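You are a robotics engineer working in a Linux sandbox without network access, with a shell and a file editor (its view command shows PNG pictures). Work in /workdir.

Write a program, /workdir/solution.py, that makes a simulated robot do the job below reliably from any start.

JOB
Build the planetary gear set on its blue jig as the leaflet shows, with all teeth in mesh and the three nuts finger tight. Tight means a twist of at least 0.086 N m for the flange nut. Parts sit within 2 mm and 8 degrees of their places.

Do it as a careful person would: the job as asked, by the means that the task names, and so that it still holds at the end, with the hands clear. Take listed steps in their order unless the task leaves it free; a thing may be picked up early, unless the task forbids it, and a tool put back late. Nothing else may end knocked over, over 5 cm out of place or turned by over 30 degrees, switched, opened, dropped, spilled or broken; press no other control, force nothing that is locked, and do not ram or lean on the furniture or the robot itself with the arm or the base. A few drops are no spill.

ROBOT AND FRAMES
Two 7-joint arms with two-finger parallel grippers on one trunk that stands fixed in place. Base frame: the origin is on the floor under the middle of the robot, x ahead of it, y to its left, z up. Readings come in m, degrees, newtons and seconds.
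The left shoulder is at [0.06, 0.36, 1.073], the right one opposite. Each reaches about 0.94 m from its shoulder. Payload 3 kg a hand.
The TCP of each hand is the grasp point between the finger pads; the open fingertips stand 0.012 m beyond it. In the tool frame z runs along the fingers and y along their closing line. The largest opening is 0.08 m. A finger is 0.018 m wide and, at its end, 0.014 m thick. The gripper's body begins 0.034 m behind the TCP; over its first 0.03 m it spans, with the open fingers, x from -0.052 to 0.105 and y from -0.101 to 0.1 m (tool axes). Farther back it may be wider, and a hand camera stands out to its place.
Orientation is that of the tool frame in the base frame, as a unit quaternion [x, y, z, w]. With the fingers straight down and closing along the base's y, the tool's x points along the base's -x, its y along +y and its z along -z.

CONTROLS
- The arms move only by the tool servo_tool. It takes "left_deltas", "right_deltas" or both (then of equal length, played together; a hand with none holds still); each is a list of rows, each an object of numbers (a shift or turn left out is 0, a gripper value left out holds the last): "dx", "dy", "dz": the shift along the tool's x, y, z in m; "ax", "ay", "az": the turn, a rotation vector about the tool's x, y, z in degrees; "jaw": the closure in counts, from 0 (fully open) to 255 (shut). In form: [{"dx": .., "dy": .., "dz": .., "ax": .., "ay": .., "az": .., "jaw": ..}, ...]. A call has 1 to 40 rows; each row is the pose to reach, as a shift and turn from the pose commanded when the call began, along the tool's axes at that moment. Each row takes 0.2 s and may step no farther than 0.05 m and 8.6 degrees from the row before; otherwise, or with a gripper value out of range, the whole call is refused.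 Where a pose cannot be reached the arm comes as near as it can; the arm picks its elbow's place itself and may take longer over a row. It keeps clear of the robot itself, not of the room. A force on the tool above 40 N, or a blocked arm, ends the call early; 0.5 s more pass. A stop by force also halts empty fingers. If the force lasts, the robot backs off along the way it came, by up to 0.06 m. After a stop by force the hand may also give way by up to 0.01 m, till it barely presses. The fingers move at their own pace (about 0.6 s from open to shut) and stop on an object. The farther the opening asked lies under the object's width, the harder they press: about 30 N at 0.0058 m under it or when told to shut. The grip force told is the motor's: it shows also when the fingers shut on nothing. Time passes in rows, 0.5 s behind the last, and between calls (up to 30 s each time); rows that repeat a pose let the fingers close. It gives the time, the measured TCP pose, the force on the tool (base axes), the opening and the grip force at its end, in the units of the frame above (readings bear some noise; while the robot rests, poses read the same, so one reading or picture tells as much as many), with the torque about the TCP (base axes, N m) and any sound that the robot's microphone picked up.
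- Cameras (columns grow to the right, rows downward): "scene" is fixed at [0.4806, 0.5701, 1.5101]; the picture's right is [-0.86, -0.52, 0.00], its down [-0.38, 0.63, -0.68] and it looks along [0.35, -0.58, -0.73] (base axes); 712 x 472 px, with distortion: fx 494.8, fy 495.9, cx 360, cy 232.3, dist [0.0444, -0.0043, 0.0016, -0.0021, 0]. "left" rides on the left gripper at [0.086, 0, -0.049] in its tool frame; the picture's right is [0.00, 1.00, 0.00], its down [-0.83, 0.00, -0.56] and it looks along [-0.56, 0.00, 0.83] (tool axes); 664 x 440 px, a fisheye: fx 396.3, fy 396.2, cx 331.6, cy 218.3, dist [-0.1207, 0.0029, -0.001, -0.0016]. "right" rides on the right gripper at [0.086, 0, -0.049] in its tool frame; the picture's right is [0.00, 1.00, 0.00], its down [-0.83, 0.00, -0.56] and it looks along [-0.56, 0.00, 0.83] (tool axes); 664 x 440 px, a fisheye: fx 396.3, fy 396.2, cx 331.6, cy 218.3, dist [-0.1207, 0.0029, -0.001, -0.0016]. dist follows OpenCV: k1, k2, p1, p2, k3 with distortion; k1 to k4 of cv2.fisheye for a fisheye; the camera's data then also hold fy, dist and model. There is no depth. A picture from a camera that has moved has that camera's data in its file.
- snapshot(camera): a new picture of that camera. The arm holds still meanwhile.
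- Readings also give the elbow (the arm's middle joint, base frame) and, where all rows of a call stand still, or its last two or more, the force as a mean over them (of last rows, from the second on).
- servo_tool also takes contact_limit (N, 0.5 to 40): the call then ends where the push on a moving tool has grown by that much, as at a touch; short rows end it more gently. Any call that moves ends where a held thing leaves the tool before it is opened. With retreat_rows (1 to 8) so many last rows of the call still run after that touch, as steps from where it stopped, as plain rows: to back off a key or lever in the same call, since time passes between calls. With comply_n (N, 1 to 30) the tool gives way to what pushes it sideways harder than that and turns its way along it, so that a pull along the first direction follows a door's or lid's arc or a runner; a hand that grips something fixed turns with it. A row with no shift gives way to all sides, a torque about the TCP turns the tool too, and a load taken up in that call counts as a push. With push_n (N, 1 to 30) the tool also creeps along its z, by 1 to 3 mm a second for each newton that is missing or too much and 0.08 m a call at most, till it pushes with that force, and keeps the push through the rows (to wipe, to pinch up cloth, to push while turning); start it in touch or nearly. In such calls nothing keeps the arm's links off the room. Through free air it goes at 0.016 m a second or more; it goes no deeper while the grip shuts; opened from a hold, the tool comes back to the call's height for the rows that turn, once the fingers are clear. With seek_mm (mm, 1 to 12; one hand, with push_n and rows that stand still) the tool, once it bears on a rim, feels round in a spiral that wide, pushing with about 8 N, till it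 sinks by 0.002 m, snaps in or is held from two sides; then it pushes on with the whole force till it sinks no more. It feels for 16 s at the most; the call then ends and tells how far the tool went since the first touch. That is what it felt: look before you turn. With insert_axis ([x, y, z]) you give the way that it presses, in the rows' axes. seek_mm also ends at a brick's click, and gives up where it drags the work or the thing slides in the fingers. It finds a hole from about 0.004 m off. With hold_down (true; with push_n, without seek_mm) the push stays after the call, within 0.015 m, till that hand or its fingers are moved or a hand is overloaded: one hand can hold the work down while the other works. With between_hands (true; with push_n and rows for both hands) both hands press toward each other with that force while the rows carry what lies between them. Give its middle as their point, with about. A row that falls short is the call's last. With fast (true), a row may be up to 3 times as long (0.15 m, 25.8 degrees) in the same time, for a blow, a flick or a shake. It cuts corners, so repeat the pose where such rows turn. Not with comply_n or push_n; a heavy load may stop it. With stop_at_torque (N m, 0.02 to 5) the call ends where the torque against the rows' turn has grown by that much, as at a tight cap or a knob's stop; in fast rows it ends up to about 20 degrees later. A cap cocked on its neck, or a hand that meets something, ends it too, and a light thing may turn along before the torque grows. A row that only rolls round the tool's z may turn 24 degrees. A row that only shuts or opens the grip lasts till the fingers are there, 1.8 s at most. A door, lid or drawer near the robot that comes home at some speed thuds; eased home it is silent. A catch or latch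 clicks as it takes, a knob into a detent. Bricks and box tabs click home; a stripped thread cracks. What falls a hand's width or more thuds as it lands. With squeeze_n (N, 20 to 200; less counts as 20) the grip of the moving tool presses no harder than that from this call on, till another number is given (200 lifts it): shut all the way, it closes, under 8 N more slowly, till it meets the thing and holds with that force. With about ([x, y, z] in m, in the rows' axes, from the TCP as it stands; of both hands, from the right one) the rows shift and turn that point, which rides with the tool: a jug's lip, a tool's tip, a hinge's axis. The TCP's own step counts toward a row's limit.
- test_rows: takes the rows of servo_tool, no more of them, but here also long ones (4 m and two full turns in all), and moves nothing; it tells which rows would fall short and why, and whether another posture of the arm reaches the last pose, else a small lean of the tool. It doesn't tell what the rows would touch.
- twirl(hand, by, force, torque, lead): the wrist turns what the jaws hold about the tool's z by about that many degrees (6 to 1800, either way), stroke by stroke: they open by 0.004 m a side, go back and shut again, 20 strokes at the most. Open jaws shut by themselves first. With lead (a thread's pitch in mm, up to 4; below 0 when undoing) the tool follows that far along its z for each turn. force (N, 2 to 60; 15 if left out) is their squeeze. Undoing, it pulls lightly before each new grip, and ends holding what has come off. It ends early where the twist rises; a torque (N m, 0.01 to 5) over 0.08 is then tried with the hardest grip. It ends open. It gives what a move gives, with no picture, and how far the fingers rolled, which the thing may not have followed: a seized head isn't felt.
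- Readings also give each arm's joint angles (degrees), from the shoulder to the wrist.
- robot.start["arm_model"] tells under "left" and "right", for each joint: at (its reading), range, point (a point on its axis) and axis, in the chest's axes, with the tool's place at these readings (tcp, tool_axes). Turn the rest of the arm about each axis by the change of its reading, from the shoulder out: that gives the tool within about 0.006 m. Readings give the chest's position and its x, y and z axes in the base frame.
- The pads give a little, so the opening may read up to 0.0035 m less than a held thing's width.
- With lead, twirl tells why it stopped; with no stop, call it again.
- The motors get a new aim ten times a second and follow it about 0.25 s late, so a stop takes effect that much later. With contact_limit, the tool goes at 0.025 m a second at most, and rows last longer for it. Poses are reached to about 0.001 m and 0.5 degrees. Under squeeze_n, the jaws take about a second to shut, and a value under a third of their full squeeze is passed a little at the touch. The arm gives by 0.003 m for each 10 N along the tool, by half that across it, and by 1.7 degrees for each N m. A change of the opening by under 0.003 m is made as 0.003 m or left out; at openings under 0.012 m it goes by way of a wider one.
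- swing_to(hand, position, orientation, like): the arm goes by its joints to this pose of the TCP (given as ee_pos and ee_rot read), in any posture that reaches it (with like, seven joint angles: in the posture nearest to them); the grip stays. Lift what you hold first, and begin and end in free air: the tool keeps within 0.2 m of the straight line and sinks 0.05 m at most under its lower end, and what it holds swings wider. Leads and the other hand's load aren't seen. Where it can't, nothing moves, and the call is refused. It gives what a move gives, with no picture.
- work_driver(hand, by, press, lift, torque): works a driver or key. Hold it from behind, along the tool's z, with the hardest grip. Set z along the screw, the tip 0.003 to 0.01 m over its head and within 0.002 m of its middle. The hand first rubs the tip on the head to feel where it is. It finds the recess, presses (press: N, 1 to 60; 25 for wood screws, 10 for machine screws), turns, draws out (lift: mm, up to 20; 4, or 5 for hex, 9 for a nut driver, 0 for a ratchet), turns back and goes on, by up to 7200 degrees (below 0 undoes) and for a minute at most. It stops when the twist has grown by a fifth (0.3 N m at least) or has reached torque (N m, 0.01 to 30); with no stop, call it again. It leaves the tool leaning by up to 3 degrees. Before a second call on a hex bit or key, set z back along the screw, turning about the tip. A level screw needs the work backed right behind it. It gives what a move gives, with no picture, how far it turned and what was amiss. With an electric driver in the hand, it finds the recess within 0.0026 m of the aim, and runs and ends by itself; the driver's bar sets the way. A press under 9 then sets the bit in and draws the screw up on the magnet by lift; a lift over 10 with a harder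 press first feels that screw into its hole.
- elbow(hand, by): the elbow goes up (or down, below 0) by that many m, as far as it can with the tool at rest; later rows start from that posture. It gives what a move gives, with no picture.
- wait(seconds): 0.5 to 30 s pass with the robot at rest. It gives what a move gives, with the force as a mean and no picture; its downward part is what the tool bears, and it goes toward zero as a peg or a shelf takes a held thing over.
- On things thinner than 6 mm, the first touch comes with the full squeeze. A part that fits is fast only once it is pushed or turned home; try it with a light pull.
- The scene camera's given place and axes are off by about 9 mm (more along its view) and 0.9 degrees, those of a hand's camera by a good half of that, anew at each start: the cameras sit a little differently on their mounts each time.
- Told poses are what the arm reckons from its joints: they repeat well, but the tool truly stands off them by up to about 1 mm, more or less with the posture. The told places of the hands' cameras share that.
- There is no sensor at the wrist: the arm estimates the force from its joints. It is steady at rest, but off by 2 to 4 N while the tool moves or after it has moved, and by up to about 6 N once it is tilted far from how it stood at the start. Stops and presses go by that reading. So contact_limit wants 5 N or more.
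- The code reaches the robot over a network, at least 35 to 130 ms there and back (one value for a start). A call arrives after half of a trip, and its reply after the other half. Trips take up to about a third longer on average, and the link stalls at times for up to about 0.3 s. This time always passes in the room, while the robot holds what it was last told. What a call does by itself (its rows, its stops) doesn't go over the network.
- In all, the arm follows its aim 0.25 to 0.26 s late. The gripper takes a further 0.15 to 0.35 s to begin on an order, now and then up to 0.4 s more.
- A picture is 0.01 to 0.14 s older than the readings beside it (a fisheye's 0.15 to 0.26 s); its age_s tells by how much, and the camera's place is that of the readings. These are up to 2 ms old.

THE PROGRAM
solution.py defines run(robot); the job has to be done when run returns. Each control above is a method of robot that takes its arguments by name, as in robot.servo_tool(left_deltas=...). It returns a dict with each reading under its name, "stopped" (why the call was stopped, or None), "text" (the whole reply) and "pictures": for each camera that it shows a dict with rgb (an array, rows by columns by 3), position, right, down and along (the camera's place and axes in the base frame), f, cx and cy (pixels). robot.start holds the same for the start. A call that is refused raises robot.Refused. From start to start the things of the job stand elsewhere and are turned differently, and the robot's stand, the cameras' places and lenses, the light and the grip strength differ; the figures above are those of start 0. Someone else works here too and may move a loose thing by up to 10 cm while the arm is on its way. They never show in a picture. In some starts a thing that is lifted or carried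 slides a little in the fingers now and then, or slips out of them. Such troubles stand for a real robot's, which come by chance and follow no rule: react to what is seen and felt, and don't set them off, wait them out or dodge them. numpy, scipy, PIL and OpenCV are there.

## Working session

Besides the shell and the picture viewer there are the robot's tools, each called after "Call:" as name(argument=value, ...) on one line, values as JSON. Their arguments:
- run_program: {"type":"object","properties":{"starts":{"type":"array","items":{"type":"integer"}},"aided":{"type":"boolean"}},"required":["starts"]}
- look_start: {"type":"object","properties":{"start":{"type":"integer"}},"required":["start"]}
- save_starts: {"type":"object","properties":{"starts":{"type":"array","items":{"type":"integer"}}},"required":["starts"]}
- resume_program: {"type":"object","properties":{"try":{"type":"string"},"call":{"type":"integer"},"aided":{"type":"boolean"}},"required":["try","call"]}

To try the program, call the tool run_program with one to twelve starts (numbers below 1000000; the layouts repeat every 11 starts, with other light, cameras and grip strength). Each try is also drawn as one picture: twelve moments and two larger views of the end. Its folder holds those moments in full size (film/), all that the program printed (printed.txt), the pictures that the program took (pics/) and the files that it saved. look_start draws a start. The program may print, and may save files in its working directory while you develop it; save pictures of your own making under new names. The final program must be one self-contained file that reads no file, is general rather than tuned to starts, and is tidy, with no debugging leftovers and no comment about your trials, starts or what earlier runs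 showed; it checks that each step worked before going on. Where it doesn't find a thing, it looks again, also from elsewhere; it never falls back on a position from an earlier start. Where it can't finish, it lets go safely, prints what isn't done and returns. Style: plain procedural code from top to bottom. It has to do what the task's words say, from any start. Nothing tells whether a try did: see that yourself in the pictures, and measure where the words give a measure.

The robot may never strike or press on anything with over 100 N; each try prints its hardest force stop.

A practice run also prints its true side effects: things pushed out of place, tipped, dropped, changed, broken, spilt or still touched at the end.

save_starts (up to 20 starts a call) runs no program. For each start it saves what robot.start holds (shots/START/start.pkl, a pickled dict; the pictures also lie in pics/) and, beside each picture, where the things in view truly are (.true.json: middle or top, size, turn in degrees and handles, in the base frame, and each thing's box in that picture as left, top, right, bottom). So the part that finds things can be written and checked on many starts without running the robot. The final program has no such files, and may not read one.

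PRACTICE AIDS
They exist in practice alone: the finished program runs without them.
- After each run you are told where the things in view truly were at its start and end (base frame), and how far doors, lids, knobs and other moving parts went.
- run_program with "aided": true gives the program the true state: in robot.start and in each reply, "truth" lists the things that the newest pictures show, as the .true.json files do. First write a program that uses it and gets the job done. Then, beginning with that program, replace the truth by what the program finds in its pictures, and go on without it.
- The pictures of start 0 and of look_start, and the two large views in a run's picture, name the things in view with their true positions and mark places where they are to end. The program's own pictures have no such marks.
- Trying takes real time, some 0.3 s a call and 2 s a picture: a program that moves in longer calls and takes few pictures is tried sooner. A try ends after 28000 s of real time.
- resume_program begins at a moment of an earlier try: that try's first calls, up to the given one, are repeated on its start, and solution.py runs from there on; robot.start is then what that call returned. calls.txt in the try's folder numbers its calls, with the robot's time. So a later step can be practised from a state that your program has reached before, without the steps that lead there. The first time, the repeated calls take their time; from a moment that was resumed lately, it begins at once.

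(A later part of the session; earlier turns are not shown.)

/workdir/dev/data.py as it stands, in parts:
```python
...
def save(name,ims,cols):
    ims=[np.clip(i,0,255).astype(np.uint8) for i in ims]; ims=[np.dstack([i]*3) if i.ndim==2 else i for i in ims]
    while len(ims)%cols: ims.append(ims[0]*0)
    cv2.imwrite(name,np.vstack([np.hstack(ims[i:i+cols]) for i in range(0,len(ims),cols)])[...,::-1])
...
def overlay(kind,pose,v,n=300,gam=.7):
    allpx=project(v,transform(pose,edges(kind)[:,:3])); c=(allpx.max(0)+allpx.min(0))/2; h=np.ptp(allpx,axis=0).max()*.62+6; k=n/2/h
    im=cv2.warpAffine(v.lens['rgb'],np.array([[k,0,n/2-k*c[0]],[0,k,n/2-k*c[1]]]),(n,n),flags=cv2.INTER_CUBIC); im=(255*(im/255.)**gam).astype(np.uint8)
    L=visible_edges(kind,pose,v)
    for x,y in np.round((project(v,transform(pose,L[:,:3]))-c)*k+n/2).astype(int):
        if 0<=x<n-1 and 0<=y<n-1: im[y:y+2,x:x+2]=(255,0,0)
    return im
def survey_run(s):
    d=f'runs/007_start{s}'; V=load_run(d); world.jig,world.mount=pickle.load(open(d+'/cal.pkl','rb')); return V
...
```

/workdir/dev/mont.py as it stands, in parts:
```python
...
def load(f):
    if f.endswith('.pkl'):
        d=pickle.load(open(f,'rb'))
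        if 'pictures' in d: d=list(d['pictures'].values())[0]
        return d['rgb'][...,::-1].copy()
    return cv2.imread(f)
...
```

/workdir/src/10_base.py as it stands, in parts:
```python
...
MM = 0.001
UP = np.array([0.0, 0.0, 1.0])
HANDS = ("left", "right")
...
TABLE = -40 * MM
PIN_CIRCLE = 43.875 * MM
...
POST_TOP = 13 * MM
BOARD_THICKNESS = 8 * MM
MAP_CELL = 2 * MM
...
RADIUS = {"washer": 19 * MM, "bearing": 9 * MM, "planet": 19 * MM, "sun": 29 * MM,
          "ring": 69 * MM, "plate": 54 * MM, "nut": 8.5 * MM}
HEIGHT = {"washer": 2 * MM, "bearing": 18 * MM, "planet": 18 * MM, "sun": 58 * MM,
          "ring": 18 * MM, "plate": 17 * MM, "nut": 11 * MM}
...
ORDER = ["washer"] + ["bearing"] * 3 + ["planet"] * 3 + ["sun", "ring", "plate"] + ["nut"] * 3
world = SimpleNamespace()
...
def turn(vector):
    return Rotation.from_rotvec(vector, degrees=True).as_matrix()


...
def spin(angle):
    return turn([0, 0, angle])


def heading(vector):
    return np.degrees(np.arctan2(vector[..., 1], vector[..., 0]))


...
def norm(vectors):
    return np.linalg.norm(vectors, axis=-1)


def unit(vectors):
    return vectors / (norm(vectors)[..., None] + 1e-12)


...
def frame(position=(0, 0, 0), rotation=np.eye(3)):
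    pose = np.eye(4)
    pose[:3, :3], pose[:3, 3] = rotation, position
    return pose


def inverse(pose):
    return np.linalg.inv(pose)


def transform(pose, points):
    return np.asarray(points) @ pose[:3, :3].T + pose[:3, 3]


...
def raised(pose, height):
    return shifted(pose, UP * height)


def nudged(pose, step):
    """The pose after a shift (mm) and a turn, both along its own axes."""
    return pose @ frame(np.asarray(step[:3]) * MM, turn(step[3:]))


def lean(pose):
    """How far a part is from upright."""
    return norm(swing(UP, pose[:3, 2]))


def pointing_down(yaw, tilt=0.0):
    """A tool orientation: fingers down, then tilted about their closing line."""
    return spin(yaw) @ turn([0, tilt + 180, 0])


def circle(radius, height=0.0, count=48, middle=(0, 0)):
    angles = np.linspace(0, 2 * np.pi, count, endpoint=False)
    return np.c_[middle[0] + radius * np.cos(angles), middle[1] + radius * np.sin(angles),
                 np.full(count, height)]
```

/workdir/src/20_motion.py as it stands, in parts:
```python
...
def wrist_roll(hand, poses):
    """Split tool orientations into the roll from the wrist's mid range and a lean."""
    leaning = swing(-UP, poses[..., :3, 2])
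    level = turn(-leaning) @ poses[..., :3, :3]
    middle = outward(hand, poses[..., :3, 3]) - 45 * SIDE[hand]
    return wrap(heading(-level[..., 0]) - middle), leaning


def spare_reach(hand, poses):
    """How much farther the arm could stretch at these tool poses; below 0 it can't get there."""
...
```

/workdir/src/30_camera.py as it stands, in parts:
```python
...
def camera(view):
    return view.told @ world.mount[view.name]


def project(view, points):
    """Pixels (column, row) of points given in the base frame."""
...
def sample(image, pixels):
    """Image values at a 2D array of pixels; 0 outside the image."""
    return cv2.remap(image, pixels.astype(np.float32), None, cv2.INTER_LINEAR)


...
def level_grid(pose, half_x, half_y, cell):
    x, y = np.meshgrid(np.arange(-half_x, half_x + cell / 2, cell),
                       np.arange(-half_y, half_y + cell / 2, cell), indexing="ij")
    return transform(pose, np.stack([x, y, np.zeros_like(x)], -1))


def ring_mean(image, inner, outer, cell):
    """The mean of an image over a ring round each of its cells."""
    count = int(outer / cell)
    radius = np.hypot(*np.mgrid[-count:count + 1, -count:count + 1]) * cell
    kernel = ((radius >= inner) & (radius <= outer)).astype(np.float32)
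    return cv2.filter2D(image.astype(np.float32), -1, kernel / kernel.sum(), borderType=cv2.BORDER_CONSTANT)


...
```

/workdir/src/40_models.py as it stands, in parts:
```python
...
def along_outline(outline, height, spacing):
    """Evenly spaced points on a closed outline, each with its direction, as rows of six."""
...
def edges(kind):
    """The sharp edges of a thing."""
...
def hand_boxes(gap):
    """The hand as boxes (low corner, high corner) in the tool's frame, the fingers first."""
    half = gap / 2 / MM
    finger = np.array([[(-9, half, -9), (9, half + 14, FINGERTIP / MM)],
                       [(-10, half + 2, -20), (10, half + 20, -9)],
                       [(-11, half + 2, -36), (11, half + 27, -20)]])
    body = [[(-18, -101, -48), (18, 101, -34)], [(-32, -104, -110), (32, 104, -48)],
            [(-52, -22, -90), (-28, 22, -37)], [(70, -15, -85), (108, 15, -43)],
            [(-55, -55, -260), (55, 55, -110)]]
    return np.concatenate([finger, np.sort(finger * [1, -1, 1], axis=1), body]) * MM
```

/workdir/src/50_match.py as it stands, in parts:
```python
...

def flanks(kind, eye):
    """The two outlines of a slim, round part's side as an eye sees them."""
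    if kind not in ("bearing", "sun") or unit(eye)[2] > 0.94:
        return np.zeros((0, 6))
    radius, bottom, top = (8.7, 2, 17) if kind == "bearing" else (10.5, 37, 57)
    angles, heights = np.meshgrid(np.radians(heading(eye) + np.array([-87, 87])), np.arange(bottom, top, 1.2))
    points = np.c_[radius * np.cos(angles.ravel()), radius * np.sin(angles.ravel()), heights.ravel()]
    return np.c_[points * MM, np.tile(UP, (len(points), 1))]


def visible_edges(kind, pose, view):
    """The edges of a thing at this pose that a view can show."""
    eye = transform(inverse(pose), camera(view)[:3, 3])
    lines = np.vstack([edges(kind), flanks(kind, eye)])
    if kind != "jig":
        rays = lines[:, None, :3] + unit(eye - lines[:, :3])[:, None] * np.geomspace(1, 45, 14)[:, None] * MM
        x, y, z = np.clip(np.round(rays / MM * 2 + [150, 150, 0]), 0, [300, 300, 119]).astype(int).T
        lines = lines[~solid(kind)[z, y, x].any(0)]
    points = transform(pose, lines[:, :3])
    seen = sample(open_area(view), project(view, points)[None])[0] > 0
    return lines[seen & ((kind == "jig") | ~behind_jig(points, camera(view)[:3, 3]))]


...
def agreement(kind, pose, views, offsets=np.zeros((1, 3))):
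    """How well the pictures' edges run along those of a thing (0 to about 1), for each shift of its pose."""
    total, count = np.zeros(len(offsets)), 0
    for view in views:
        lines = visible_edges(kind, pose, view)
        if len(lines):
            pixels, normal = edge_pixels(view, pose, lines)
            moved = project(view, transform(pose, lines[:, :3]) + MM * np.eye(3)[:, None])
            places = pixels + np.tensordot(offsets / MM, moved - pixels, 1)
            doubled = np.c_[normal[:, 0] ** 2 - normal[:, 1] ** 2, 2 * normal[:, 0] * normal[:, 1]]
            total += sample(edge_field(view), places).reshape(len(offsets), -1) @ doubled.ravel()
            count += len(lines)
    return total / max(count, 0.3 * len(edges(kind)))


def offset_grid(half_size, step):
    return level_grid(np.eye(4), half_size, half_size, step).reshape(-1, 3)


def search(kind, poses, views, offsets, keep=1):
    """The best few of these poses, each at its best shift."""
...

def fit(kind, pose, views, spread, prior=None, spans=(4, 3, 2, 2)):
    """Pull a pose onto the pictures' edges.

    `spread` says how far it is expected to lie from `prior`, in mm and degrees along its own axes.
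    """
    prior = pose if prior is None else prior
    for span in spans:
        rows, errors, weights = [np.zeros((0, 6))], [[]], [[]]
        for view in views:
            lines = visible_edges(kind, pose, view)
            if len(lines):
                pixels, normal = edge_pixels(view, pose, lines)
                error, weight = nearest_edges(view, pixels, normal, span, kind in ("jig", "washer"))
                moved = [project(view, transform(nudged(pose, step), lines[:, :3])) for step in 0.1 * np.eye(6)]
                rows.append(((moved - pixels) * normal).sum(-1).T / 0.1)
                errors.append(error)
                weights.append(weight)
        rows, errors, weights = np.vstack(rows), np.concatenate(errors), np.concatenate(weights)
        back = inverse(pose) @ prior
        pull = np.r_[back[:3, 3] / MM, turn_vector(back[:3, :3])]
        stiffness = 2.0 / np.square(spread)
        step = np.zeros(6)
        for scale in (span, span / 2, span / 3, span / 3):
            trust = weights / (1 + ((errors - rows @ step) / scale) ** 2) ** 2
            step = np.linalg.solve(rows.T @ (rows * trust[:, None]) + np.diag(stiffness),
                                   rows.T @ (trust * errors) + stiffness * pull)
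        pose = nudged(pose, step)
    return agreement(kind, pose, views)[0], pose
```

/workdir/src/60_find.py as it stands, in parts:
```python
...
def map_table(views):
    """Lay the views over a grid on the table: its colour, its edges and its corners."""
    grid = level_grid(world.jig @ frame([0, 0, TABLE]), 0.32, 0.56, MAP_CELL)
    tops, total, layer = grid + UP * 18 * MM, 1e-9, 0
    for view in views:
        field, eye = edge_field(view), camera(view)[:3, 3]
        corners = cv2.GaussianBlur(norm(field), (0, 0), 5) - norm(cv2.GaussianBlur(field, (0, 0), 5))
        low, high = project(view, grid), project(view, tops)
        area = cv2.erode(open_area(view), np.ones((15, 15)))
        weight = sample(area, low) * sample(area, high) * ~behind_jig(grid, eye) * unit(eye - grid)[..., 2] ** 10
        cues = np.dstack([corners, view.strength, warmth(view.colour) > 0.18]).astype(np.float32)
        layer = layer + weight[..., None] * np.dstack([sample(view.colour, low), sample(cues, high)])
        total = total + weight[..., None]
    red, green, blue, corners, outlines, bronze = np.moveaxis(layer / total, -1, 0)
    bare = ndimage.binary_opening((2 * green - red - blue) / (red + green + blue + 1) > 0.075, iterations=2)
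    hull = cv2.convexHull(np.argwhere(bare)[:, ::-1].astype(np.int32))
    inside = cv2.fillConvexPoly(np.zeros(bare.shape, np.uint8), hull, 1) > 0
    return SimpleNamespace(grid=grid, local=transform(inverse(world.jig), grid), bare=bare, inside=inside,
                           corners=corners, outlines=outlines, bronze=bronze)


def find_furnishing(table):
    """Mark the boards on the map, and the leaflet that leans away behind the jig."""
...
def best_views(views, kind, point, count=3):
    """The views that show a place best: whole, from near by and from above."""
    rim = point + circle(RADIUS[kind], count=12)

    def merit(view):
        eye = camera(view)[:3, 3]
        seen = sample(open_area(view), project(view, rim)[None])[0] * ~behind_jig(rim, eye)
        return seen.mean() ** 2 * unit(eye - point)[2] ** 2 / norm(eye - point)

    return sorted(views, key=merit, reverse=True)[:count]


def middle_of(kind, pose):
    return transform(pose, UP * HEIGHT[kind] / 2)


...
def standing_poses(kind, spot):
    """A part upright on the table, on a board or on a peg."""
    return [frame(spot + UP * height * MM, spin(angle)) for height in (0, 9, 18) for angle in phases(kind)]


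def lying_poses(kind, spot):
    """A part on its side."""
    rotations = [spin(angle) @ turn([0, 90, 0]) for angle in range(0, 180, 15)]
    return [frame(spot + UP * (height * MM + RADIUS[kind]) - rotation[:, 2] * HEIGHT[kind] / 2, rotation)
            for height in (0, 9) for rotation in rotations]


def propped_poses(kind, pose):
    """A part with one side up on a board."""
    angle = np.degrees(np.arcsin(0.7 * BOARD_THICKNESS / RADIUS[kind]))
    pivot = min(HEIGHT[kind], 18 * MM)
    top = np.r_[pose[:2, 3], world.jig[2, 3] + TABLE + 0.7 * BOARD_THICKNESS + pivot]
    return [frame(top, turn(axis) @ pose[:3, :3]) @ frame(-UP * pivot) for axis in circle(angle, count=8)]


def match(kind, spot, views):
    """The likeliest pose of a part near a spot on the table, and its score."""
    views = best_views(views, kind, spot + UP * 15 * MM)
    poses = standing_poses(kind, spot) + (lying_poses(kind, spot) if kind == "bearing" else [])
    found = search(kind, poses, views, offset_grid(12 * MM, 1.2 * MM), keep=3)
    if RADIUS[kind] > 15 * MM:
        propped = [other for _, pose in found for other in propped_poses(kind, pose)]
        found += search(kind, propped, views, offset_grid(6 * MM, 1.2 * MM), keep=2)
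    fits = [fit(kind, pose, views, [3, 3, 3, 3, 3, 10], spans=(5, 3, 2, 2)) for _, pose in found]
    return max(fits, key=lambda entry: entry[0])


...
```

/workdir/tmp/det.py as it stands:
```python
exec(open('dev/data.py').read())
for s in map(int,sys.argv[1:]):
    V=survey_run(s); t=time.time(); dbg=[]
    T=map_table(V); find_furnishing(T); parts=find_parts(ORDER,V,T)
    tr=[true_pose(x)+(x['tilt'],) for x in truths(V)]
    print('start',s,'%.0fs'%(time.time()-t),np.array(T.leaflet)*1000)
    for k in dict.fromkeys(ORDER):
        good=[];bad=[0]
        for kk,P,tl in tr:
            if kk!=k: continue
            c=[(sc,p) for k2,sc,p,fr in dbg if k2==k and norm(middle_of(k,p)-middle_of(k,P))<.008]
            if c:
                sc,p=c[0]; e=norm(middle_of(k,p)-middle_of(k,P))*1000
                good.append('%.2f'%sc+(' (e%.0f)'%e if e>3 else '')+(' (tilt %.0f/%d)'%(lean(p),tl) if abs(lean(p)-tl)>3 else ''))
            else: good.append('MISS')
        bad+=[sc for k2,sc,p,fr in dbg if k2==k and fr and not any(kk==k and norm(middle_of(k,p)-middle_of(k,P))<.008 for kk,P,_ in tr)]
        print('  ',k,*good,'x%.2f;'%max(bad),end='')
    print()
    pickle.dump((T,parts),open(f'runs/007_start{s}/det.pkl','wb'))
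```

```bash
cd /workdir; python3 - <<'EOF'
s=open('src/50_match.py').read()
a=s.index('def flanks'); b=s.index('def visible_edges')
s=s[:a]+'''def flanks(kind, eye):
    """Lines along a slim, round part: its two outlines and, seen from the side, its needles or splines."""
    if kind not in ("bearing", "sun") or abs(unit(eye)[2]) > 0.94:
        return np.zeros((0, 6))
    radius, bottom, top = (8.7, 2, 17) if kind == "bearing" else (10.5, 37, 57)
    angles = np.array([-87, 87] + [-40, -20, 0, 20, 40] * int(abs(unit(eye)[2]) < 0.5))
    angles, heights = np.meshgrid(np.radians(heading(eye) + angles), np.arange(bottom, top, 1.2))
    points = np.c_[radius * np.cos(angles.ravel()), radius * np.sin(angles.ravel()), heights.ravel()]
    return np.c_[points * MM, np.tile(UP, (len(points), 1))]


'''+s[b:]
open('src/50_match.py','w').write(s)
s=open('src/60_find.py').read()
a=s.index('def match(')
s=s[:a]+'''def likeness(kind, pose, views):
    """About 1 where the pictures show this part at this pose. A dark bore tells bearings and nuts apart."""
    usual = {"washer": 1.1, "bearing": 0.72, "planet": 0.65, "sun": 0.55, "ring": 0.65, "plate": 0.9, "nut": 0.55}
    score = agreement(kind, pose, views)[0] / usual[kind]
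    if kind in ("bearing", "nut") and lean(pose) < 45:
        bore = 6.2 if kind == "bearing" else 4
        rims = transform(pose, [circle((bore + side) * MM, HEIGHT[kind]) for side in (-1.1, 1.1)])
        inner, outer = np.hstack([sample(view.colour, project(view, rims)).sum(-1) for view in views])
        score -= 2 * max(0, 0.2 - np.mean((outer - inner) / (outer + inner + 1)))
    return score


def match(kind, spot, views):
    """The likeness and pose of the best match for a part near a spot on the table."""
    views = best_views(views, kind, spot + UP * 15 * MM)
    found = search(kind, standing_poses(kind, spot), views, offset_grid(12 * MM, 1.2 * MM), keep=3)
    if kind == "bearing":
        found += search(kind, lying_poses(kind, spot), views, offset_grid(12 * MM, 1.2 * MM))
    if RADIUS[kind] > 15 * MM:
        propped = [other for _, pose in found for other in propped_poses(kind, pose)]
        found += search(kind, propped, views, offset_grid(6 * MM, 1.2 * MM), keep=2)
    poses = [fit(kind, pose, views, [3, 3, 3, 3, 3, 10], spans=(5, 3, 2, 2))[1] for _, pose in found]
    return max(((likeness(kind, pose, views), pose) for pose in poses), key=lambda entry: entry[0])


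def footprint(kind, pose, table):
    """The cells of the map that a part covers."""
    outline = cKDTree(transform(pose, edges(kind)[:, :3])[:, :2])
    near = outline.query(table.grid[..., :2], distance_upper_bound=0.01)[0] < 6 * MM
    return near if kind == "ring" else ndimage.binary_fill_holes(near)


def find_parts(kinds, views, table):
    """The loose parts of these kinds; the plainest go first and claim their room."""
    small = table.outlines + 3 * table.corners
    cues = {"ring": (table.corners, 58, 68), "sun": (table.corners, 18, 29), "planet": (table.corners, 10, 19),
            "washer": (table.bronze, 9, 19), "plate": (table.outlines, 10, 19),
            "bearing": (small, 0, 10), "nut": (small, 0, 9)}
    bolts = norm(abs(table.local[..., :2]) - 0.069) < 9 * MM
    free = table.inside & (norm(table.local[..., :2]) > 0.076) & ~bolts
    parts = []
    for kind in [kind for kind in cues if kind in kinds]:
        cue, inner, outer = cues[kind]
        promise = ring_mean(cue * free, inner * MM, outer * MM, MAP_CELL)
        promise -= 0.4 * ring_mean(cue * free, RADIUS[kind] + 5 * MM, RADIUS[kind] + 13 * MM, MAP_CELL)
        matches = []
        while len(matches) < 25 and sum(score > 0.85 for score, _ in matches) < kinds.count(kind):
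            spot = table.grid.reshape(-1, 3)[promise.argmax()]
            score, pose = match(kind, spot, views)
            distance = norm((table.grid - middle_of(kind, pose))[..., :2])
            fresh = all(other < score - 0.1 or norm(where[:2, 3] - pose[:2, 3]) > 12 * MM for other, where in matches)
            matches.append((score * fresh * free.flat[distance.argmin()], pose))
            promise[norm(table.grid - spot) < 16 * MM] = -1
        for score, pose in sorted(matches, key=lambda entry: -entry[0]):
            cells = footprint(kind, pose, table)
            dbg.append((kind, score, pose, True))
            if score > 0.55 and kinds.count(kind) > sum(part.kind == kind for part in parts) and free[cells].mean() > 0.4:
                parts.append(SimpleNamespace(kind=kind, pose=pose, failures=0))
                free &= ~cells
    return parts

'''
open('src/60_find.py','w').write(s)
EOF
export OMP_NUM_THREADS=1 OPENBLAS_NUM_THREADS=1; (python3 tmp/det.py 11 12 13 14 15 16 > tmp/o1 2>&1 & python3 tmp/det.py 17 18 19 20 21 > tmp/o2 2>&1; wait); cat tmp/o1 tmp/o2
```

```text
start 11 9s [ 142. -212.  214.]
   washer 1.04 x0.00;   bearing 0.90 1.15 0.96 x0.61;   planet 1.08 0.94 1.15 x0.00;   sun 1.30 x0.00;   ring 1.02 x0.00;   plate 1.05 x0.32;   nut 1.08 0.94 1.03 x0.00;
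start 12 11s [ 142. -248.  174.]
   washer 1.01 x0.00;   bearing 0.89 1.31 1.12 (tilt 3/0) x0.48;   planet 1.04 1.09 1.36 x0.00;   sun 0.82 x0.25;   ring 1.02 x0.00;   plate 0.93 x0.00;   nut 1.02 1.09 0.93 x0.00;
start 13 7s [ 144. -212.  212.]
   washer 1.00 x0.00;   bearing 1.03 1.12 0.94 x0.61;   planet 1.15 1.04 1.01 x0.00;   sun 0.95 x0.00;   ring 1.02 x0.00;   plate 0.89 x0.00;   nut 0.92 0.75 0.92 (tilt 5/0) x0.03;
start 14 11s [ 142. -208.  214.]
   washer 0.91 x0.00;   bearing 0.97 0.76 0.94 x0.52;   planet 1.03 1.13 1.08 x0.00;   sun 1.16 x0.00;   ring 0.90 x0.00;   plate 1.01 x0.00;   nut 0.82 1.06 0.94 x0.08;
start 15 6s [ 142. -212.  214.]
   washer 1.00 x0.00;   bearing 1.15 1.09 1.11 x0.49;   planet 1.09 0.93 1.02 x0.00;   sun 0.87 x0.00;   ring 1.15 x0.00;   plate 1.02 x0.00;   nut 1.03 1.02 0.93 x0.00;
start 16 7s [ 140. -152.  272.]
   washer 1.04 x0.00;   bearing 0.94 1.04 1.23 x0.48;   planet 1.32 0.98 1.17 x0.00;   sun 1.10 x0.00;   ring 0.97 x0.00;   plate 1.04 x0.00;   nut 1.07 1.07 1.02 x0.00;
start 17 17s [ 142. -208.  222.]
   washer 0.99 x0.00;   bearing 0.57 1.17 1.20 x0.89;   planet 1.36 1.11 0.92 x0.00;   sun 1.01 x0.00;   ring 0.90 x0.00;   plate 1.03 x0.53;   nut 0.91 0.75 0.84 x0.68;
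start 18 6s [ 144. -202.  226.]
   washer 1.02 x0.00;   bearing 1.05 1.09 (tilt 4/0) 0.93 x0.47;   planet 1.24 1.20 0.90 x0.00;   sun 1.01 x0.00;   ring 1.17 x0.00;   plate 0.88 (e4) x0.30;   nut 1.11 1.14 1.07 x0.00;
start 19 5s [ 144. -210.  210.]
   washer 0.98 x0.00;   bearing 0.92 0.96 0.98 x0.55;   planet 1.13 1.28 0.87 x0.00;   sun 1.03 x0.00;   ring 1.02 x0.00;   plate 0.99 x0.00;   nut 1.00 1.13 0.97 x0.00;
start 20 12s [ 148. -204.  216.]
   washer 0.89 x0.00;   bearing 1.02 1.11 (tilt 4/0) 0.71 x0.57;   planet 0.79 0.86 0.87 x0.31;   sun 0.93 x0.00;   ring 1.11 x0.00;   plate 1.01 x0.00;   nut 1.03 1.00 (tilt 4/0) 0.94 x0.00;
start 21 7s [ 144. -212.  214.]
   washer 1.05 x0.00;   bearing 0.91 1.00 1.09 x0.48;   planet 1.33 1.34 0.92 x0.00;   sun 0.93 x0.00;   ring 0.97 x0.00;   plate 0.98 x0.00;   nut 0.93 0.96 1.07 (tilt 3/0) x0.00;
```

```bash
cd /workdir; cat > tmp/t.py <<'EOF'
exec(open('dev/data.py').read())
ims=[]
V=survey_run(17); T,parts=pickle.load(open('runs/007_start17/det.pkl','rb'))
dbg=[]; find_parts(ORDER,V,T)
for k,sc,p,_ in dbg:
    if k=='bearing' and .55<sc<.95:
        print(sc,p[:3,3]*1000,lean(p))
        vs=best_views(V,k,middle_of(k,p),3); print([(camera(v)[:3,3]-p[:3,3])*1000 for v in vs])
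        ims+=[overlay(k,p,v,n=160) for v in vs]
save('tmp/a.png',ims,9)
EOF
python3 tmp/t.py
```

```text
0.8878998217650769 [ 351.  -149.7  757.9] 89.58752653760429
[array([397.4, 454.7, 181.7]), array([263.4, 375.8, 230.6]), array([342.6, 243.2, 180.7])]
0.7885877226501646 [331.4 -90.9 750.4] 85.15125182976846
[array([-17.3,  17.6, 190.8]), array([417. , 395.9, 189.1]), array([ 64.6, -62.2, 191.4])]
0.693708983652662 [ 360.2 -119.7  748.8] 85.26593339024562
[array([-46. ,  46.5, 192.5]), array([ 35.8, -33.3, 193. ]), array([388.2, 424.8, 190.8])]
0.6468065920398701 [ 378.2 -140.8  757.9] 90.53236424485324
[array([-64.1,  67.6, 183.4]), array([ 17.8, -12.2, 183.9]), array([370.2, 445.8, 181.7])]
0.573794002358973 [383.3  37.1 739.5] 0.8179182738282796
[array([ -69.1, -110.4,  201.8]), array([  12.7, -190.1,  202.3]), array([365.1, 267.9, 200.1])]
0.5622903737903598 [ 373.1 -187.2  761.9] 89.17457216915398
[array([375.3, 492.2, 177.7]), array([241.3, 413.3, 226.6]), array([320.5, 280.6, 176.7])]
```

View /workdir/tmp/a.png

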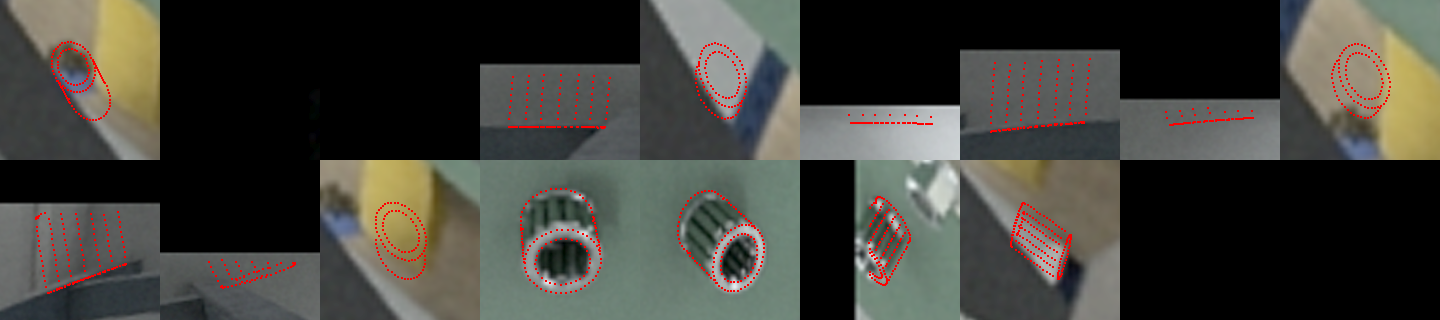

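```bash
cd /workdir; python3 - <<'EOF'
s=open('src/60_find.py').read()
s=s.replace('''    bare = ndimage.binary_opening((2 * green - red - blue) / (red + green + blue + 1) > 0.075, iterations=2)
''','''    greenish = (green > red) & (2 * green - red - blue > 0.075 * (red + green + blue))
    patches, _ = ndimage.label(ndimage.binary_opening(greenish, iterations=2))
    bare = (patches > 0) & (np.bincount(patches.ravel())[patches] > 4000)
''')
s=s.replace('''    return sorted(views, key=merit, reverse=True)[:count]
''','''    merits = np.array([merit(view) for view in views])
    return [views[index] for index in np.argsort(-merits)[:count] if merits[index] >= 0.3 * merits.max()]
''')
s=s.replace("            dbg.append((kind, score, pose, True))\n","")
s=s.replace("parts.append(SimpleNamespace(kind=kind, pose=pose, failures=0))","parts.append(SimpleNamespace(kind=kind, pose=steadied(kind, pose), score=score))")
s=s.replace('''def likeness(''','''def steadied(kind, pose):
    """The pose made upright where it leans by no more than the pictures can tell."""
    if np.radians(lean(pose)) * RADIUS[kind] > 1.2 * MM:
        return pose
    return frame(middle_of(kind, pose) - UP * HEIGHT[kind] / 2, spin(heading(pose[:3, 0])))


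def likeness(''')
open('src/60_find.py','w').write(s)

s=open('src/50_match.py').read()
s=s.replace("return total / max(count, 0.3 * len(edges(kind)))","return total / max(count, min(0.7 * len(edges(kind)), 120))")
s=s.replace('''def fit(kind, pose, views, spread, prior=None, spans=(4, 3, 2, 2)):
    """Pull a pose onto the pictures' edges.

    `spread` says how far it is expected to lie from `prior`, in mm and degrees along its own axes.
    """
    prior = pose if prior is None else prior
''','''def fit(kind, pose, views, spread, prior=None, axes=np.eye(4), spans=(4, 3, 2, 2)):
    """Pull a pose onto the pictures' edges.

    `spread` says how far it is expected to lie from `prior`, in mm and degrees along `axes`,
    a frame that rides on the thing.
    """
    def stepped(step):
        return nudged(pose @ axes, step) @ inverse(axes)

    prior = pose if prior is None else prior
''')
s=s.replace("transform(nudged(pose, step), lines[:, :3])","transform(stepped(step), lines[:, :3])").replace("back = inverse(pose) @ prior\n","back = inverse(pose @ axes) @ prior @ axes\n").replace("        pose = nudged(pose, step)\n","        pose = stepped(step)\n")
open('src/50_match.py','w').write(s)
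EOF
cat > src/70_plan.py <<'EOF'

# ---------------------------------------------------------------- choosing a grip

# How each part is gripped: its width there, the heights to pinch it at, and the steps round its axis
# between grips that are alike, with the turns that give different ones.
WIDTH = {"washer": 38 * MM, "bearing": 18 * MM, "planet": 37.5 * MM, "sun": 21 * MM,
         "ring": 10.5 * MM, "plate": 34 * MM, "nut": 13 * MM}
PINCH_HEIGHTS = {"washer": [1], "bearing": [9.5, 14.5], "planet": [9.5, 14.5], "sun": [42],
                 "ring": [10.5], "plate": [12.5], "nut": [8.2]}
GRIP_STEP = {"washer": 15, "bearing": 15, "planet": 24, "sun": 15, "ring": 360 / 27, "plate": 120, "nut": 60}
GRIP_TURNS = {"planet": [6, 18], "plate": range(0, 120, 15)}
TILTS = (0, 8, 15, 22, 30, 38, 45, 52, -8, -15, -22, -30, -38, -45)


@lru_cache(None)
def shell(kind):
    """Points on the sides of a part."""
    return np.vstack([along_outline(line, height, 3)[:, :3]
                      for outline, holes, bottom, top in layers(kind) for line in [outline] + holes
                      for height in np.linspace(bottom, top, int((top - bottom) / 7) + 2)])


def leaflet_points():
    foot, right, left = world.table.leaflet
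    length, across = (axis.ravel() for axis in np.meshgrid(np.arange(0, 0.31, 0.008), np.linspace(right, left, 45)))
    slope = np.radians(24)
    return transform(world.jig, np.c_[foot + length * np.sin(slope), across, TABLE + length * np.cos(slope)])


def fixture_points():
    """Points on the jig, the boards and the leaflet."""
    square = level_grid(np.eye(4), 0.08, 0.08, 5 * MM).reshape(-1, 3)
    jig = [square + UP * (TABLE + 10 * MM), square[norm(square) < 0.07] - UP * 2 * MM, circle(8 * MM, POST_TOP, 12)]
    jig += [circle(0.072, height * MM, 120) for height in (0, -10, -20)]
    jig += [circle(8 * MM, TABLE + 18 * MM, 12, (x, y)) for x in (-0.069, 0.069) for y in (-0.069, 0.069)]
    jig += [circle((6 if height < 20 else 4) * MM, height * MM, 10, pin)
            for pin in circle(PIN_CIRCLE, count=3) for height in (10, 19, 28, 37)]
    boards = world.table.grid[::2, ::2][ndimage.binary_dilation(world.table.boards)[::2, ::2]]
    return np.vstack([transform(world.jig, np.vstack(jig)), boards + UP * BOARD_THICKNESS, leaflet_points()])


def obstacles(moving):
    """Points on everything but the part that is being moved."""
    parts = [transform(part.pose, shell(part.kind)) for part in world.loose + world.built if part is not moving]
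    return np.vstack([fixture_points()] + world.bumps + parts)


def clearance(pose, gap, points):
    """The room between the hand and the table or these points; its body is given more than the fingers."""
    boxes = hand_boxes(gap)
    middles, halves = boxes.mean(1), (boxes[:, 1] - boxes[:, 0]) / 2
    local = transform(inverse(pose), points)
    local = local[(abs(local[:, :2]) < 0.125).all(1)]
    room = (abs(local[:, None] - middles) - halves).max(-1).min(0, initial=1)
    headroom = transform(pose, middles)[:, 2] - halves @ abs(pose[2, :3]) - world.jig[2, 3] - TABLE
    return min(room[:6].min(), np.minimum(room, headroom)[6:].min() - 3 * MM)


def approach_gap(kind):
    return WIDTH[kind] + 10 * MM


def grip(kind, angle, height, tilt, lying=False):
    """The tool's pose in a part's frame. The part lies against the lowest corner of the pads."""
    downward = tilt - 90 * np.sign(tilt) * lying
    pinch = np.array([-4 * downward / 45, 0, 7.5]) * MM
    wall = 63.5 * MM if kind == "ring" else 0
    return frame(rotation=spin(angle)) @ frame([0, wall, height * MM], pointing_down(0, tilt)) @ frame(-pinch)


def easiest(hand, poses, gap, points, limit=np.inf):
    """The cost and the index of the tool pose with the most room and the least strain."""
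    poses = np.array(poses)
    spare = spare_reach(hand, poses)
    spare = np.minimum(spare, spare_reach(hand, np.array([raised(pose, 0.12) for pose in poses])))
    strain = 1.5 * np.exp(-np.maximum(spare, 0) / 0.008) + (wrist_roll(hand, poses)[0] / 170) ** 4
    strain[spare < 3 * MM] = np.inf
    best = (np.inf, 0)
    for index in np.argsort(strain):
        if strain[index] >= min(best[0], limit):
            break
        room = clearance(poses[index], gap, points)
        if room > 0.5 * MM:
            best = min(best, (strain[index] + 5 * np.exp(-room / (2.5 * MM)), index))
    return best


def above(points, pose, kind):
    """The points that stand higher than what a part at this pose rests on."""
    return points[points[:, 2] > transform(pose, shell(kind))[:, 2].min() + 2.5 * MM]


def grip_styles(part):
    """Ways to hold a part, as (cost, part's pose, grips that hold it alike), the best first."""
    kind, styles = part.kind, []
    if lean(part.pose) < 50:
        for tilt in TILTS:
            for rank, height in enumerate(PINCH_HEIGHTS[kind]):
                for first in GRIP_TURNS.get(kind, [0]):
                    grips = [grip(kind, first + angle, height, tilt) for angle in np.arange(0, 359, GRIP_STEP[kind])]
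                    styles.append((((tilt - 5) / 25) ** 2 + 1.5 * rank, part.pose, grips))
    else:
        for axis in (part.pose[:3, 2], -part.pose[:3, 2]):
            across = unit(np.cross(UP, axis))
            rotation = np.c_[np.cross(across, axis), across, axis]
            pose = frame(middle_of(kind, part.pose), rotation) @ frame(-UP * HEIGHT[kind] / 2)
            for tilt in range(45, 91, 5):
                height = HEIGHT[kind] / MM / 2 + min(4, (90 - tilt) / 5)
                for angle, sign in ((180, 1), (0, -1)):
                    styles.append((tilt / 15, pose, [grip(kind, angle, height, sign * tilt, lying=True)]))
    return sorted(styles, key=lambda style: style[0])


def seat_poses(kind, seat):
    """The poses in which a part fits its seat."""
    step = 15 if kind == "nut" else GRIP_STEP[kind]
    return [seat @ frame(rotation=spin(angle)) for angle in np.arange(0, 359, step)]


def release_height(kind):
    """How far over its seat a part is let go, for want of room for the hand."""
    return {"washer": 7 * MM, "ring": 11 * MM}.get(kind, 0)


def plan_carry(part, goals, rise=0.0):
    """The best way to take a part to one of these poses with one hand, or None."""
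    kind, points, best = part.kind, obstacles(part), None
    near_part, near_goal = above(points, part.pose, kind), above(points, goals[0], kind)
    for cost, pose, grips in grip_styles(part):
        for hand in HANDS:
            limit = (best.cost if best else np.inf) - cost
            taking, which = easiest(hand, [pose @ one for one in grips], approach_gap(kind), near_part, limit)
            if taking < limit:
                poses = [raised(goal, rise) @ grips[which] for goal in goals]
                leaving, where = easiest(hand, poses, WIDTH[kind] + 6 * MM, near_goal, limit - taking)
                if taking + leaving < limit:
                    best = SimpleNamespace(cost=cost + taking + leaving, part=part, hand=hand, pose=pose,
                                           grip=grips[which], goal=goals[where])
    return best

EOF
cat > tmp/plan.py <<'EOF'
exec(open('dev/data.py').read())
def seat_of(k,i):
    if k in('bearing','planet','nut'): return world.jig@frame(rotation=spin(120*i))@frame([PIN_CIRCLE,0,.0325 if k=='nut' else 0])
    return world.jig@frame([0,0,{'washer':-.002,'plate':.0185}.get(k,0)])
for s in map(int,sys.argv[1:]):
    world.jig,world.mount=pickle.load(open(f'runs/007_start{s}/cal.pkl','rb'))
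    f=f'runs/007_start{s}/det2.pkl'
    if not os.path.exists(f):
        V=survey_run(s); T=map_table(V); find_furnishing(T); pickle.dump((T,find_parts(ORDER,V,T)),open(f,'wb'))
    world.table,world.loose=pickle.load(open(f,'rb')); world.built=[]; world.bumps=[]; t=time.time()
    print(s%11,len(world.loose),'min %.2f'%min(p.score for p in world.loose),end=': ')
    for k in ORDER:
        seat=seat_of(k,sum(p.kind==k for p in world.built))
        ps=[p for p in world.loose if p.kind==k]
        plans=[x for x in [plan_carry(p,seat_poses(k,seat),release_height(k)) for p in ps] if x]
        if plans:
            b=min(plans,key=lambda x:x.cost); p=b.part
            print(k[:4],b.hand[0],'%.0f'%np.degrees(np.arctan2(b.grip[2,0],-b.grip[2,2])),'%.1f'%b.cost,end=' | ')
        else: p=ps[0]; print(k[:4],'NONE',end=' | ')
        world.loose=[q for q in world.loose if q is not p]; p.pose=seat; world.built.append(p)
    print('%.0fs'%(time.time()-t))
EOF
cat > dev/par.sh <<'EOF'
export OMP_NUM_THREADS=1 OPENBLAS_NUM_THREADS=1; (python3 $1 11 12 13 14 15 16 > tmp/o1 2>&1 & python3 $1 17 18 19 20 21 > tmp/o2 2>&1; wait); cat tmp/o1 tmp/o2
EOF
bash dev/par.sh tmp/plan.py
```

```text
0 13 min 0.90: wash r -15 1.2 | bear l -8 1.4 | bear r 15 0.9 | bear l 65 5.0 | plan l 8 0.3 | plan r 15 1.0 | plan r -8 0.7 | sun r 15 0.4 | ring l -0 2.3 | plat l -0 0.8 | nut l 15 0.8 | nut l 8 0.5 | nut l 8 0.6 | 4s
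1 13 min 0.82: wash r -8 0.7 | bear l 15 1.0 | bear r 22 1.7 | bear l 15 3.8 | plan l 15 0.8 | plan r 8 0.2 | plan r -0 0.1 | sun r 45 4.0 | ring r -0 2.3 | plat l -0 0.5 | nut l 15 0.9 | nut l 8 0.7 | nut r 8 0.6 | 3s
2 13 min 0.75: wash r -22 2.2 | bear l 8 0.6 | bear l 8 0.5 | bear l 15 0.7 | plan l 8 0.4 | plan l 22 1.2 | plan r 15 0.5 | sun l 8 0.1 | ring l -0 2.7 | plat l -0 0.2 | nut l 8 0.6 | nut l 8 0.5 | nut l 8 0.6 | 6s
3 13 min 0.82: wash r -8 0.7 | bear l 15 0.9 | bear r 8 0.7 | bear NONE | plan l 15 0.8 | plan l -0 0.2 | plan r -0 0.1 | sun r 8 0.2 | ring l -0 2.8 | plat l -0 0.4 | nut l 15 0.9 | nut l 8 0.6 | nut r 8 0.6 | 5s
4 13 min 0.87: wash r -8 0.7 | bear l 15 1.0 | bear r 8 0.7 | bear NONE | plan l 15 0.8 | plan r 8 0.2 | plan r -0 0.1 | sun r 30 2.2 | ring r -0 2.3 | plat l 8 0.4 | nut l 15 1.0 | nut l 8 0.7 | nut r 8 0.6 | 4s
5 13 min 0.94: wash r -8 0.7 | bear l 15 0.8 | bear l 8 1.0 | bear l 65 5.1 | plan l 15 0.8 | plan l -0 0.2 | plan r -0 0.1 | sun r 8 0.2 | ring l -0 2.7 | plat l -0 0.4 | nut l 15 0.9 | nut r 8 0.7 | nut r 8 0.6 | 6s
6 13 min 0.75: wash l -0 0.5 | bear l 8 0.5 | bear l -8 2.8 | bear l 38 5.0 | plan l -0 0.1 | plan l 8 0.1 | plan l 8 0.1 | sun l 30 1.4 | ring l -0 2.8 | plat l -0 0.2 | nut l -0 0.6 | nut l 8 0.6 | nut l 8 0.6 | 7s
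7 13 min 0.88: wash r -8 0.7 | bear l 15 0.9 | bear l 8 0.5 | bear r 8 0.5 | plan l 15 0.8 | plan r 8 0.3 | plan r -0 0.4 | sun r 38 2.6 | ring l -0 2.5 | plat l 15 1.3 | nut l 15 1.0 | nut l 8 0.8 | nut r 8 0.6 | 4s
8 13 min 0.87: wash r -8 0.7 | bear l 15 0.8 | bear r 8 0.6 | bear r -0 0.5 | plan l 15 0.8 | plan l -0 0.1 | plan r 30 3.2 | sun l 8 0.2 | ring l -0 2.6 | plat l -8 0.5 | nut l 15 0.9 | nut r 8 0.7 | nut r 8 0.6 | 4s
9 13 min 0.71: wash r -22 2.1 | bear l 8 2.9 | bear NONE | bear NONE | plan l 8 0.3 | plan r -22 2.2 | plan r 15 0.8 | sun l 15 0.4 | ring l -0 2.3 | plat l 8 0.4 | nut l 8 0.6 | nut l 8 0.5 | nut l 8 0.6 | 6s
10 13 min 0.91: wash l -30 7.0 | bear l 8 0.5 | bear l 8 0.4 | bear l 8 0.5 | plan l -0 0.2 | plan l -0 0.2 | plan l 15 0.8 | sun l 30 1.5 | ring l -0 2.8 | plat l -0 0.3 | nut l 8 0.6 | nut l 8 0.5 | nut l 8 0.5 | 3s
```

```bash
cd /workdir
cat > tmp/t.py <<'EOF'
exec(open('dev/data.py').read())
for s,xy in ((14,(.854,-.084)),(15,(.869,.074)),(20,(.871,.175)),(20,(.866,.136)),(17,(.683,.151))):
    if xy!=(.866,.136):
        world.jig,world.mount=pickle.load(open(f'runs/007_start{s}/cal.pkl','rb'))
        world.table,world.loose=pickle.load(open(f'runs/007_start{s}/det2.pkl','rb')); world.built=[]; world.bumps=[]
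    p=min(world.loose,key=lambda p:norm(p.pose[:2,3]-xy)); pts=above(obstacles(p),p.pose,p.kind); print(s,p.pose[:3,3]*1000,world.jig[:3,3]*1000)
    out=[]
    for cost,pose,grips in grip_styles(p):
        for g in grips:
            P=pose@g
            for h in HANDS:
                sp=spare_reach(h,P)
                if sp>0: out.append((clearance(P,.026,pts)*1000,h,np.degrees(np.arctan2(P[2,0],-P[2,2])),heading(P[:3,1])-90,sp*1000,spare_reach(h,raised(P,.12))*1000,P[2,3]*1000))
    for o in sorted(out,reverse=True)[:5]: print('   ',*[('%.1f'%x if not isinstance(x,str) else x) for x in o])
    world.loose=[q for q in world.loose if q is not p]
EOF
python3 tmp/t.py
```

```text
14 [852.2 -85.9 740.5] [759.4  13.5 780. ]
    -0.5 right 22.0 -150.3 18.2 33.9 762.7
    -1.0 right 30.0 -150.3 32.9 53.2 762.8
    -1.2 right 15.0 -150.3 1.6 13.9 762.6
    -2.3 right -15.0 14.7 2.2 14.7 762.6
    -2.3 right 22.0 -165.3 19.0 34.9 762.7
15 [869.6  74.8 739.9] [760.2  15.6 780. ]
    -6.1 left -30.0 -44.7 7.9 26.5 762.2
    -10.5 left -30.0 -44.7 6.7 26.1 757.2
    -11.0 left 30.0 -164.7 1.8 19.3 762.2
    -11.3 left 30.0 -179.7 10.5 29.7 762.2
    -11.8 left 52.0 -209.7 28.7 61.9 762.6
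20 [869.9 175.3 739.7] [759.  116.1 780. ]
    -4.0 left 22.0 -149.4 9.5 23.2 761.9
    -4.4 left -15.0 0.6 8.4 21.0 761.8
    -4.9 left 22.0 -179.4 24.8 40.8 761.9
    -5.1 left -15.0 15.6 4.2 16.3 761.8
    -5.3 left -15.0 -14.4 9.7 22.4 761.8
20 [856.5 137.5 749.6] [759.  116.1 780. ]
    -7.5 left -14.7 -0.4 4.3 17.4 757.1
    -8.7 left 14.7 -180.4 4.3 17.4 757.1
    -8.7 left 19.7 -180.4 17.2 32.7 757.2
    -11.5 left 24.7 -180.4 27.5 45.6 757.3
    -15.4 left -19.7 -0.4 17.2 32.7 757.2
17 [681.7 150.3 750.5] [759.  179.1 780. ]
    1.5 right 38.0 -165.2 71.9 95.6 768.0
    1.5 left 38.0 -165.2 207.2 235.2 768.0
    1.3 right 45.0 -165.2 77.5 105.0 768.1
    1.3 left 45.0 -165.2 211.8 243.8 768.1
    1.0 right 15.0 -165.2 33.4 44.2 772.6
```

```bash
cd /workdir; python3 - <<'EOF'
s=open('src/40_models.py').read()
s=s.replace('''    body = [[(-18, -101, -48), (18, 101, -34)], [(-32, -104, -110), (32, 104, -48)],
''','''    body = [[(-20, -101, -44), (20, 101, -34)], [(-25, -102, -66), (25, 102, -44)],
            [(-32, -104, -110), (32, 104, -66)],
''')
open('src/40_models.py','w').write(s)
EOF
cat > tmp/t.py <<'EOF'
exec(open('dev/data.py').read())
from scipy.optimize import differential_evolution
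def rooms(pose,gap,points):
    boxes = hand_boxes(gap)
    middles, halves = boxes.mean(1), (boxes[:, 1] - boxes[:, 0]) / 2
    local = transform(inverse(pose), points)
    return (abs(local[:, None] - middles) - halves).max(-1).min(0, initial=1)*1000
for s,xy in ((14,(.854,-.084)),(15,(.869,.074)),(20,(.871,.175)),(20,(.866,.136))):
    if xy!=(.866,.136):
        world.jig,world.mount=pickle.load(open(f'runs/007_start{s}/cal.pkl','rb'))
        world.table,world.loose=pickle.load(open(f'runs/007_start{s}/det2.pkl','rb')); world.built=[]; world.bumps=[]
    p=min(world.loose,key=lambda p:norm(p.pose[:2,3]-xy)); pts=above(obstacles(p),p.pose,p.kind); pts=pts[norm(pts-p.pose[:3,3])<.2]
    h='right' if s==14 else 'left'; lying=lean(p.pose)>45
    C=middle_of(p.kind,p.pose)+UP*(0.002 if lying else .0055)
    for side in (0.01,20):
        def P(x): return frame(C,spin(x[0])@turn([x[2],0,0])@pointing_down(0,x[1]))@frame([-x[3]*MM,0,-.0085])
        def f(x): return -min(clearance(P(x),.024,pts),spare_reach(h,P(x))+.001)
        r=differential_evolution(f,[(-200,20),(-60,60),(-side,side),(-5,5)],maxiter=25,popsize=20,seed=1,polish=False)
        print(s,r.x,-r.fun*1000,rooms(P(r.x),.024,pts))
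    world.loose=[q for q in world.loose if q is not p]
EOF
time python3 tmp/t.py; ls runs/004_start0 runs/005_start0 | head -40
```

```text
14 [-146.4   21.4    0.    -5. ] 1.0768380586857265 [ 1.8 16.6 24.4  1.1 10.9 21.9  5.2  5.   6.6 24.9 11.2 40.5]
14 [ -4.3 -16.6   0.5   4.4] 1.9849224118269406 [ 6.9 10.6 18.4  2.  17.7 25.7  9.5 12.   5.  25.5  5.4 38.5]
15 [-179.5   22.5    0.    -4.4] -3.826829507705747 [16.7 19.9 18.6 17.  20.2 21.9  9.6 11.6  5.7 -0.8 -0.8 33.8]
15 [-133.7    8.4   19.8   -0.5] 0.6729005335594151 [10.6 17.  20.1  1.8  1.3  7.8  4.9  7.9 13.4  3.7  3.7 34.1]
20 [-8.2 -9.9 -0.  -4.8] 2.0887580499857608 [13.6 16.3 18.8  3.3 12.3 12.8 10.3 12.5  5.5 18.3  5.1 39.9]
20 [-131.7    5.1   19.8   -1. ] 2.2785105076308567 [11.9 19.3 21.2  2.3  2.6  8.3  5.6  7.1 13.1  5.4  5.7 37.9]
20 [-16.5 -11.5   0.   -2. ] -1.1588717335234744 [12.5 15.3 21.2  4.7  6.9  5.4  7.6  9.   2.  17.8  1.8 34.3]
20 [  4.6  -6.5 -19.8  -2.2] 0.049359916478474396 [ 7.5  6.5  9.2 11.9 15.8 19.8  5.7 11.5 19.2 16.4  3.3 39.4]
runs/004_start0:
calls.txt
film
film.png
pics
printed.txt
solution.py
views.pkl

runs/005_start0:
calls.txt
film
film.png
front.pkl
front_pose.pkl
j0.pkl
j1.pkl
j2.pkl
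j3.pkl
j4.pkl
j5.pkl
j6.pkl
j7.pkl
log.txt
pics
printed.txt
side.pkl
side_pose.pkl
solution.py
real	0m51.295s
user	0m51.305s
sys	0m0.116s
```

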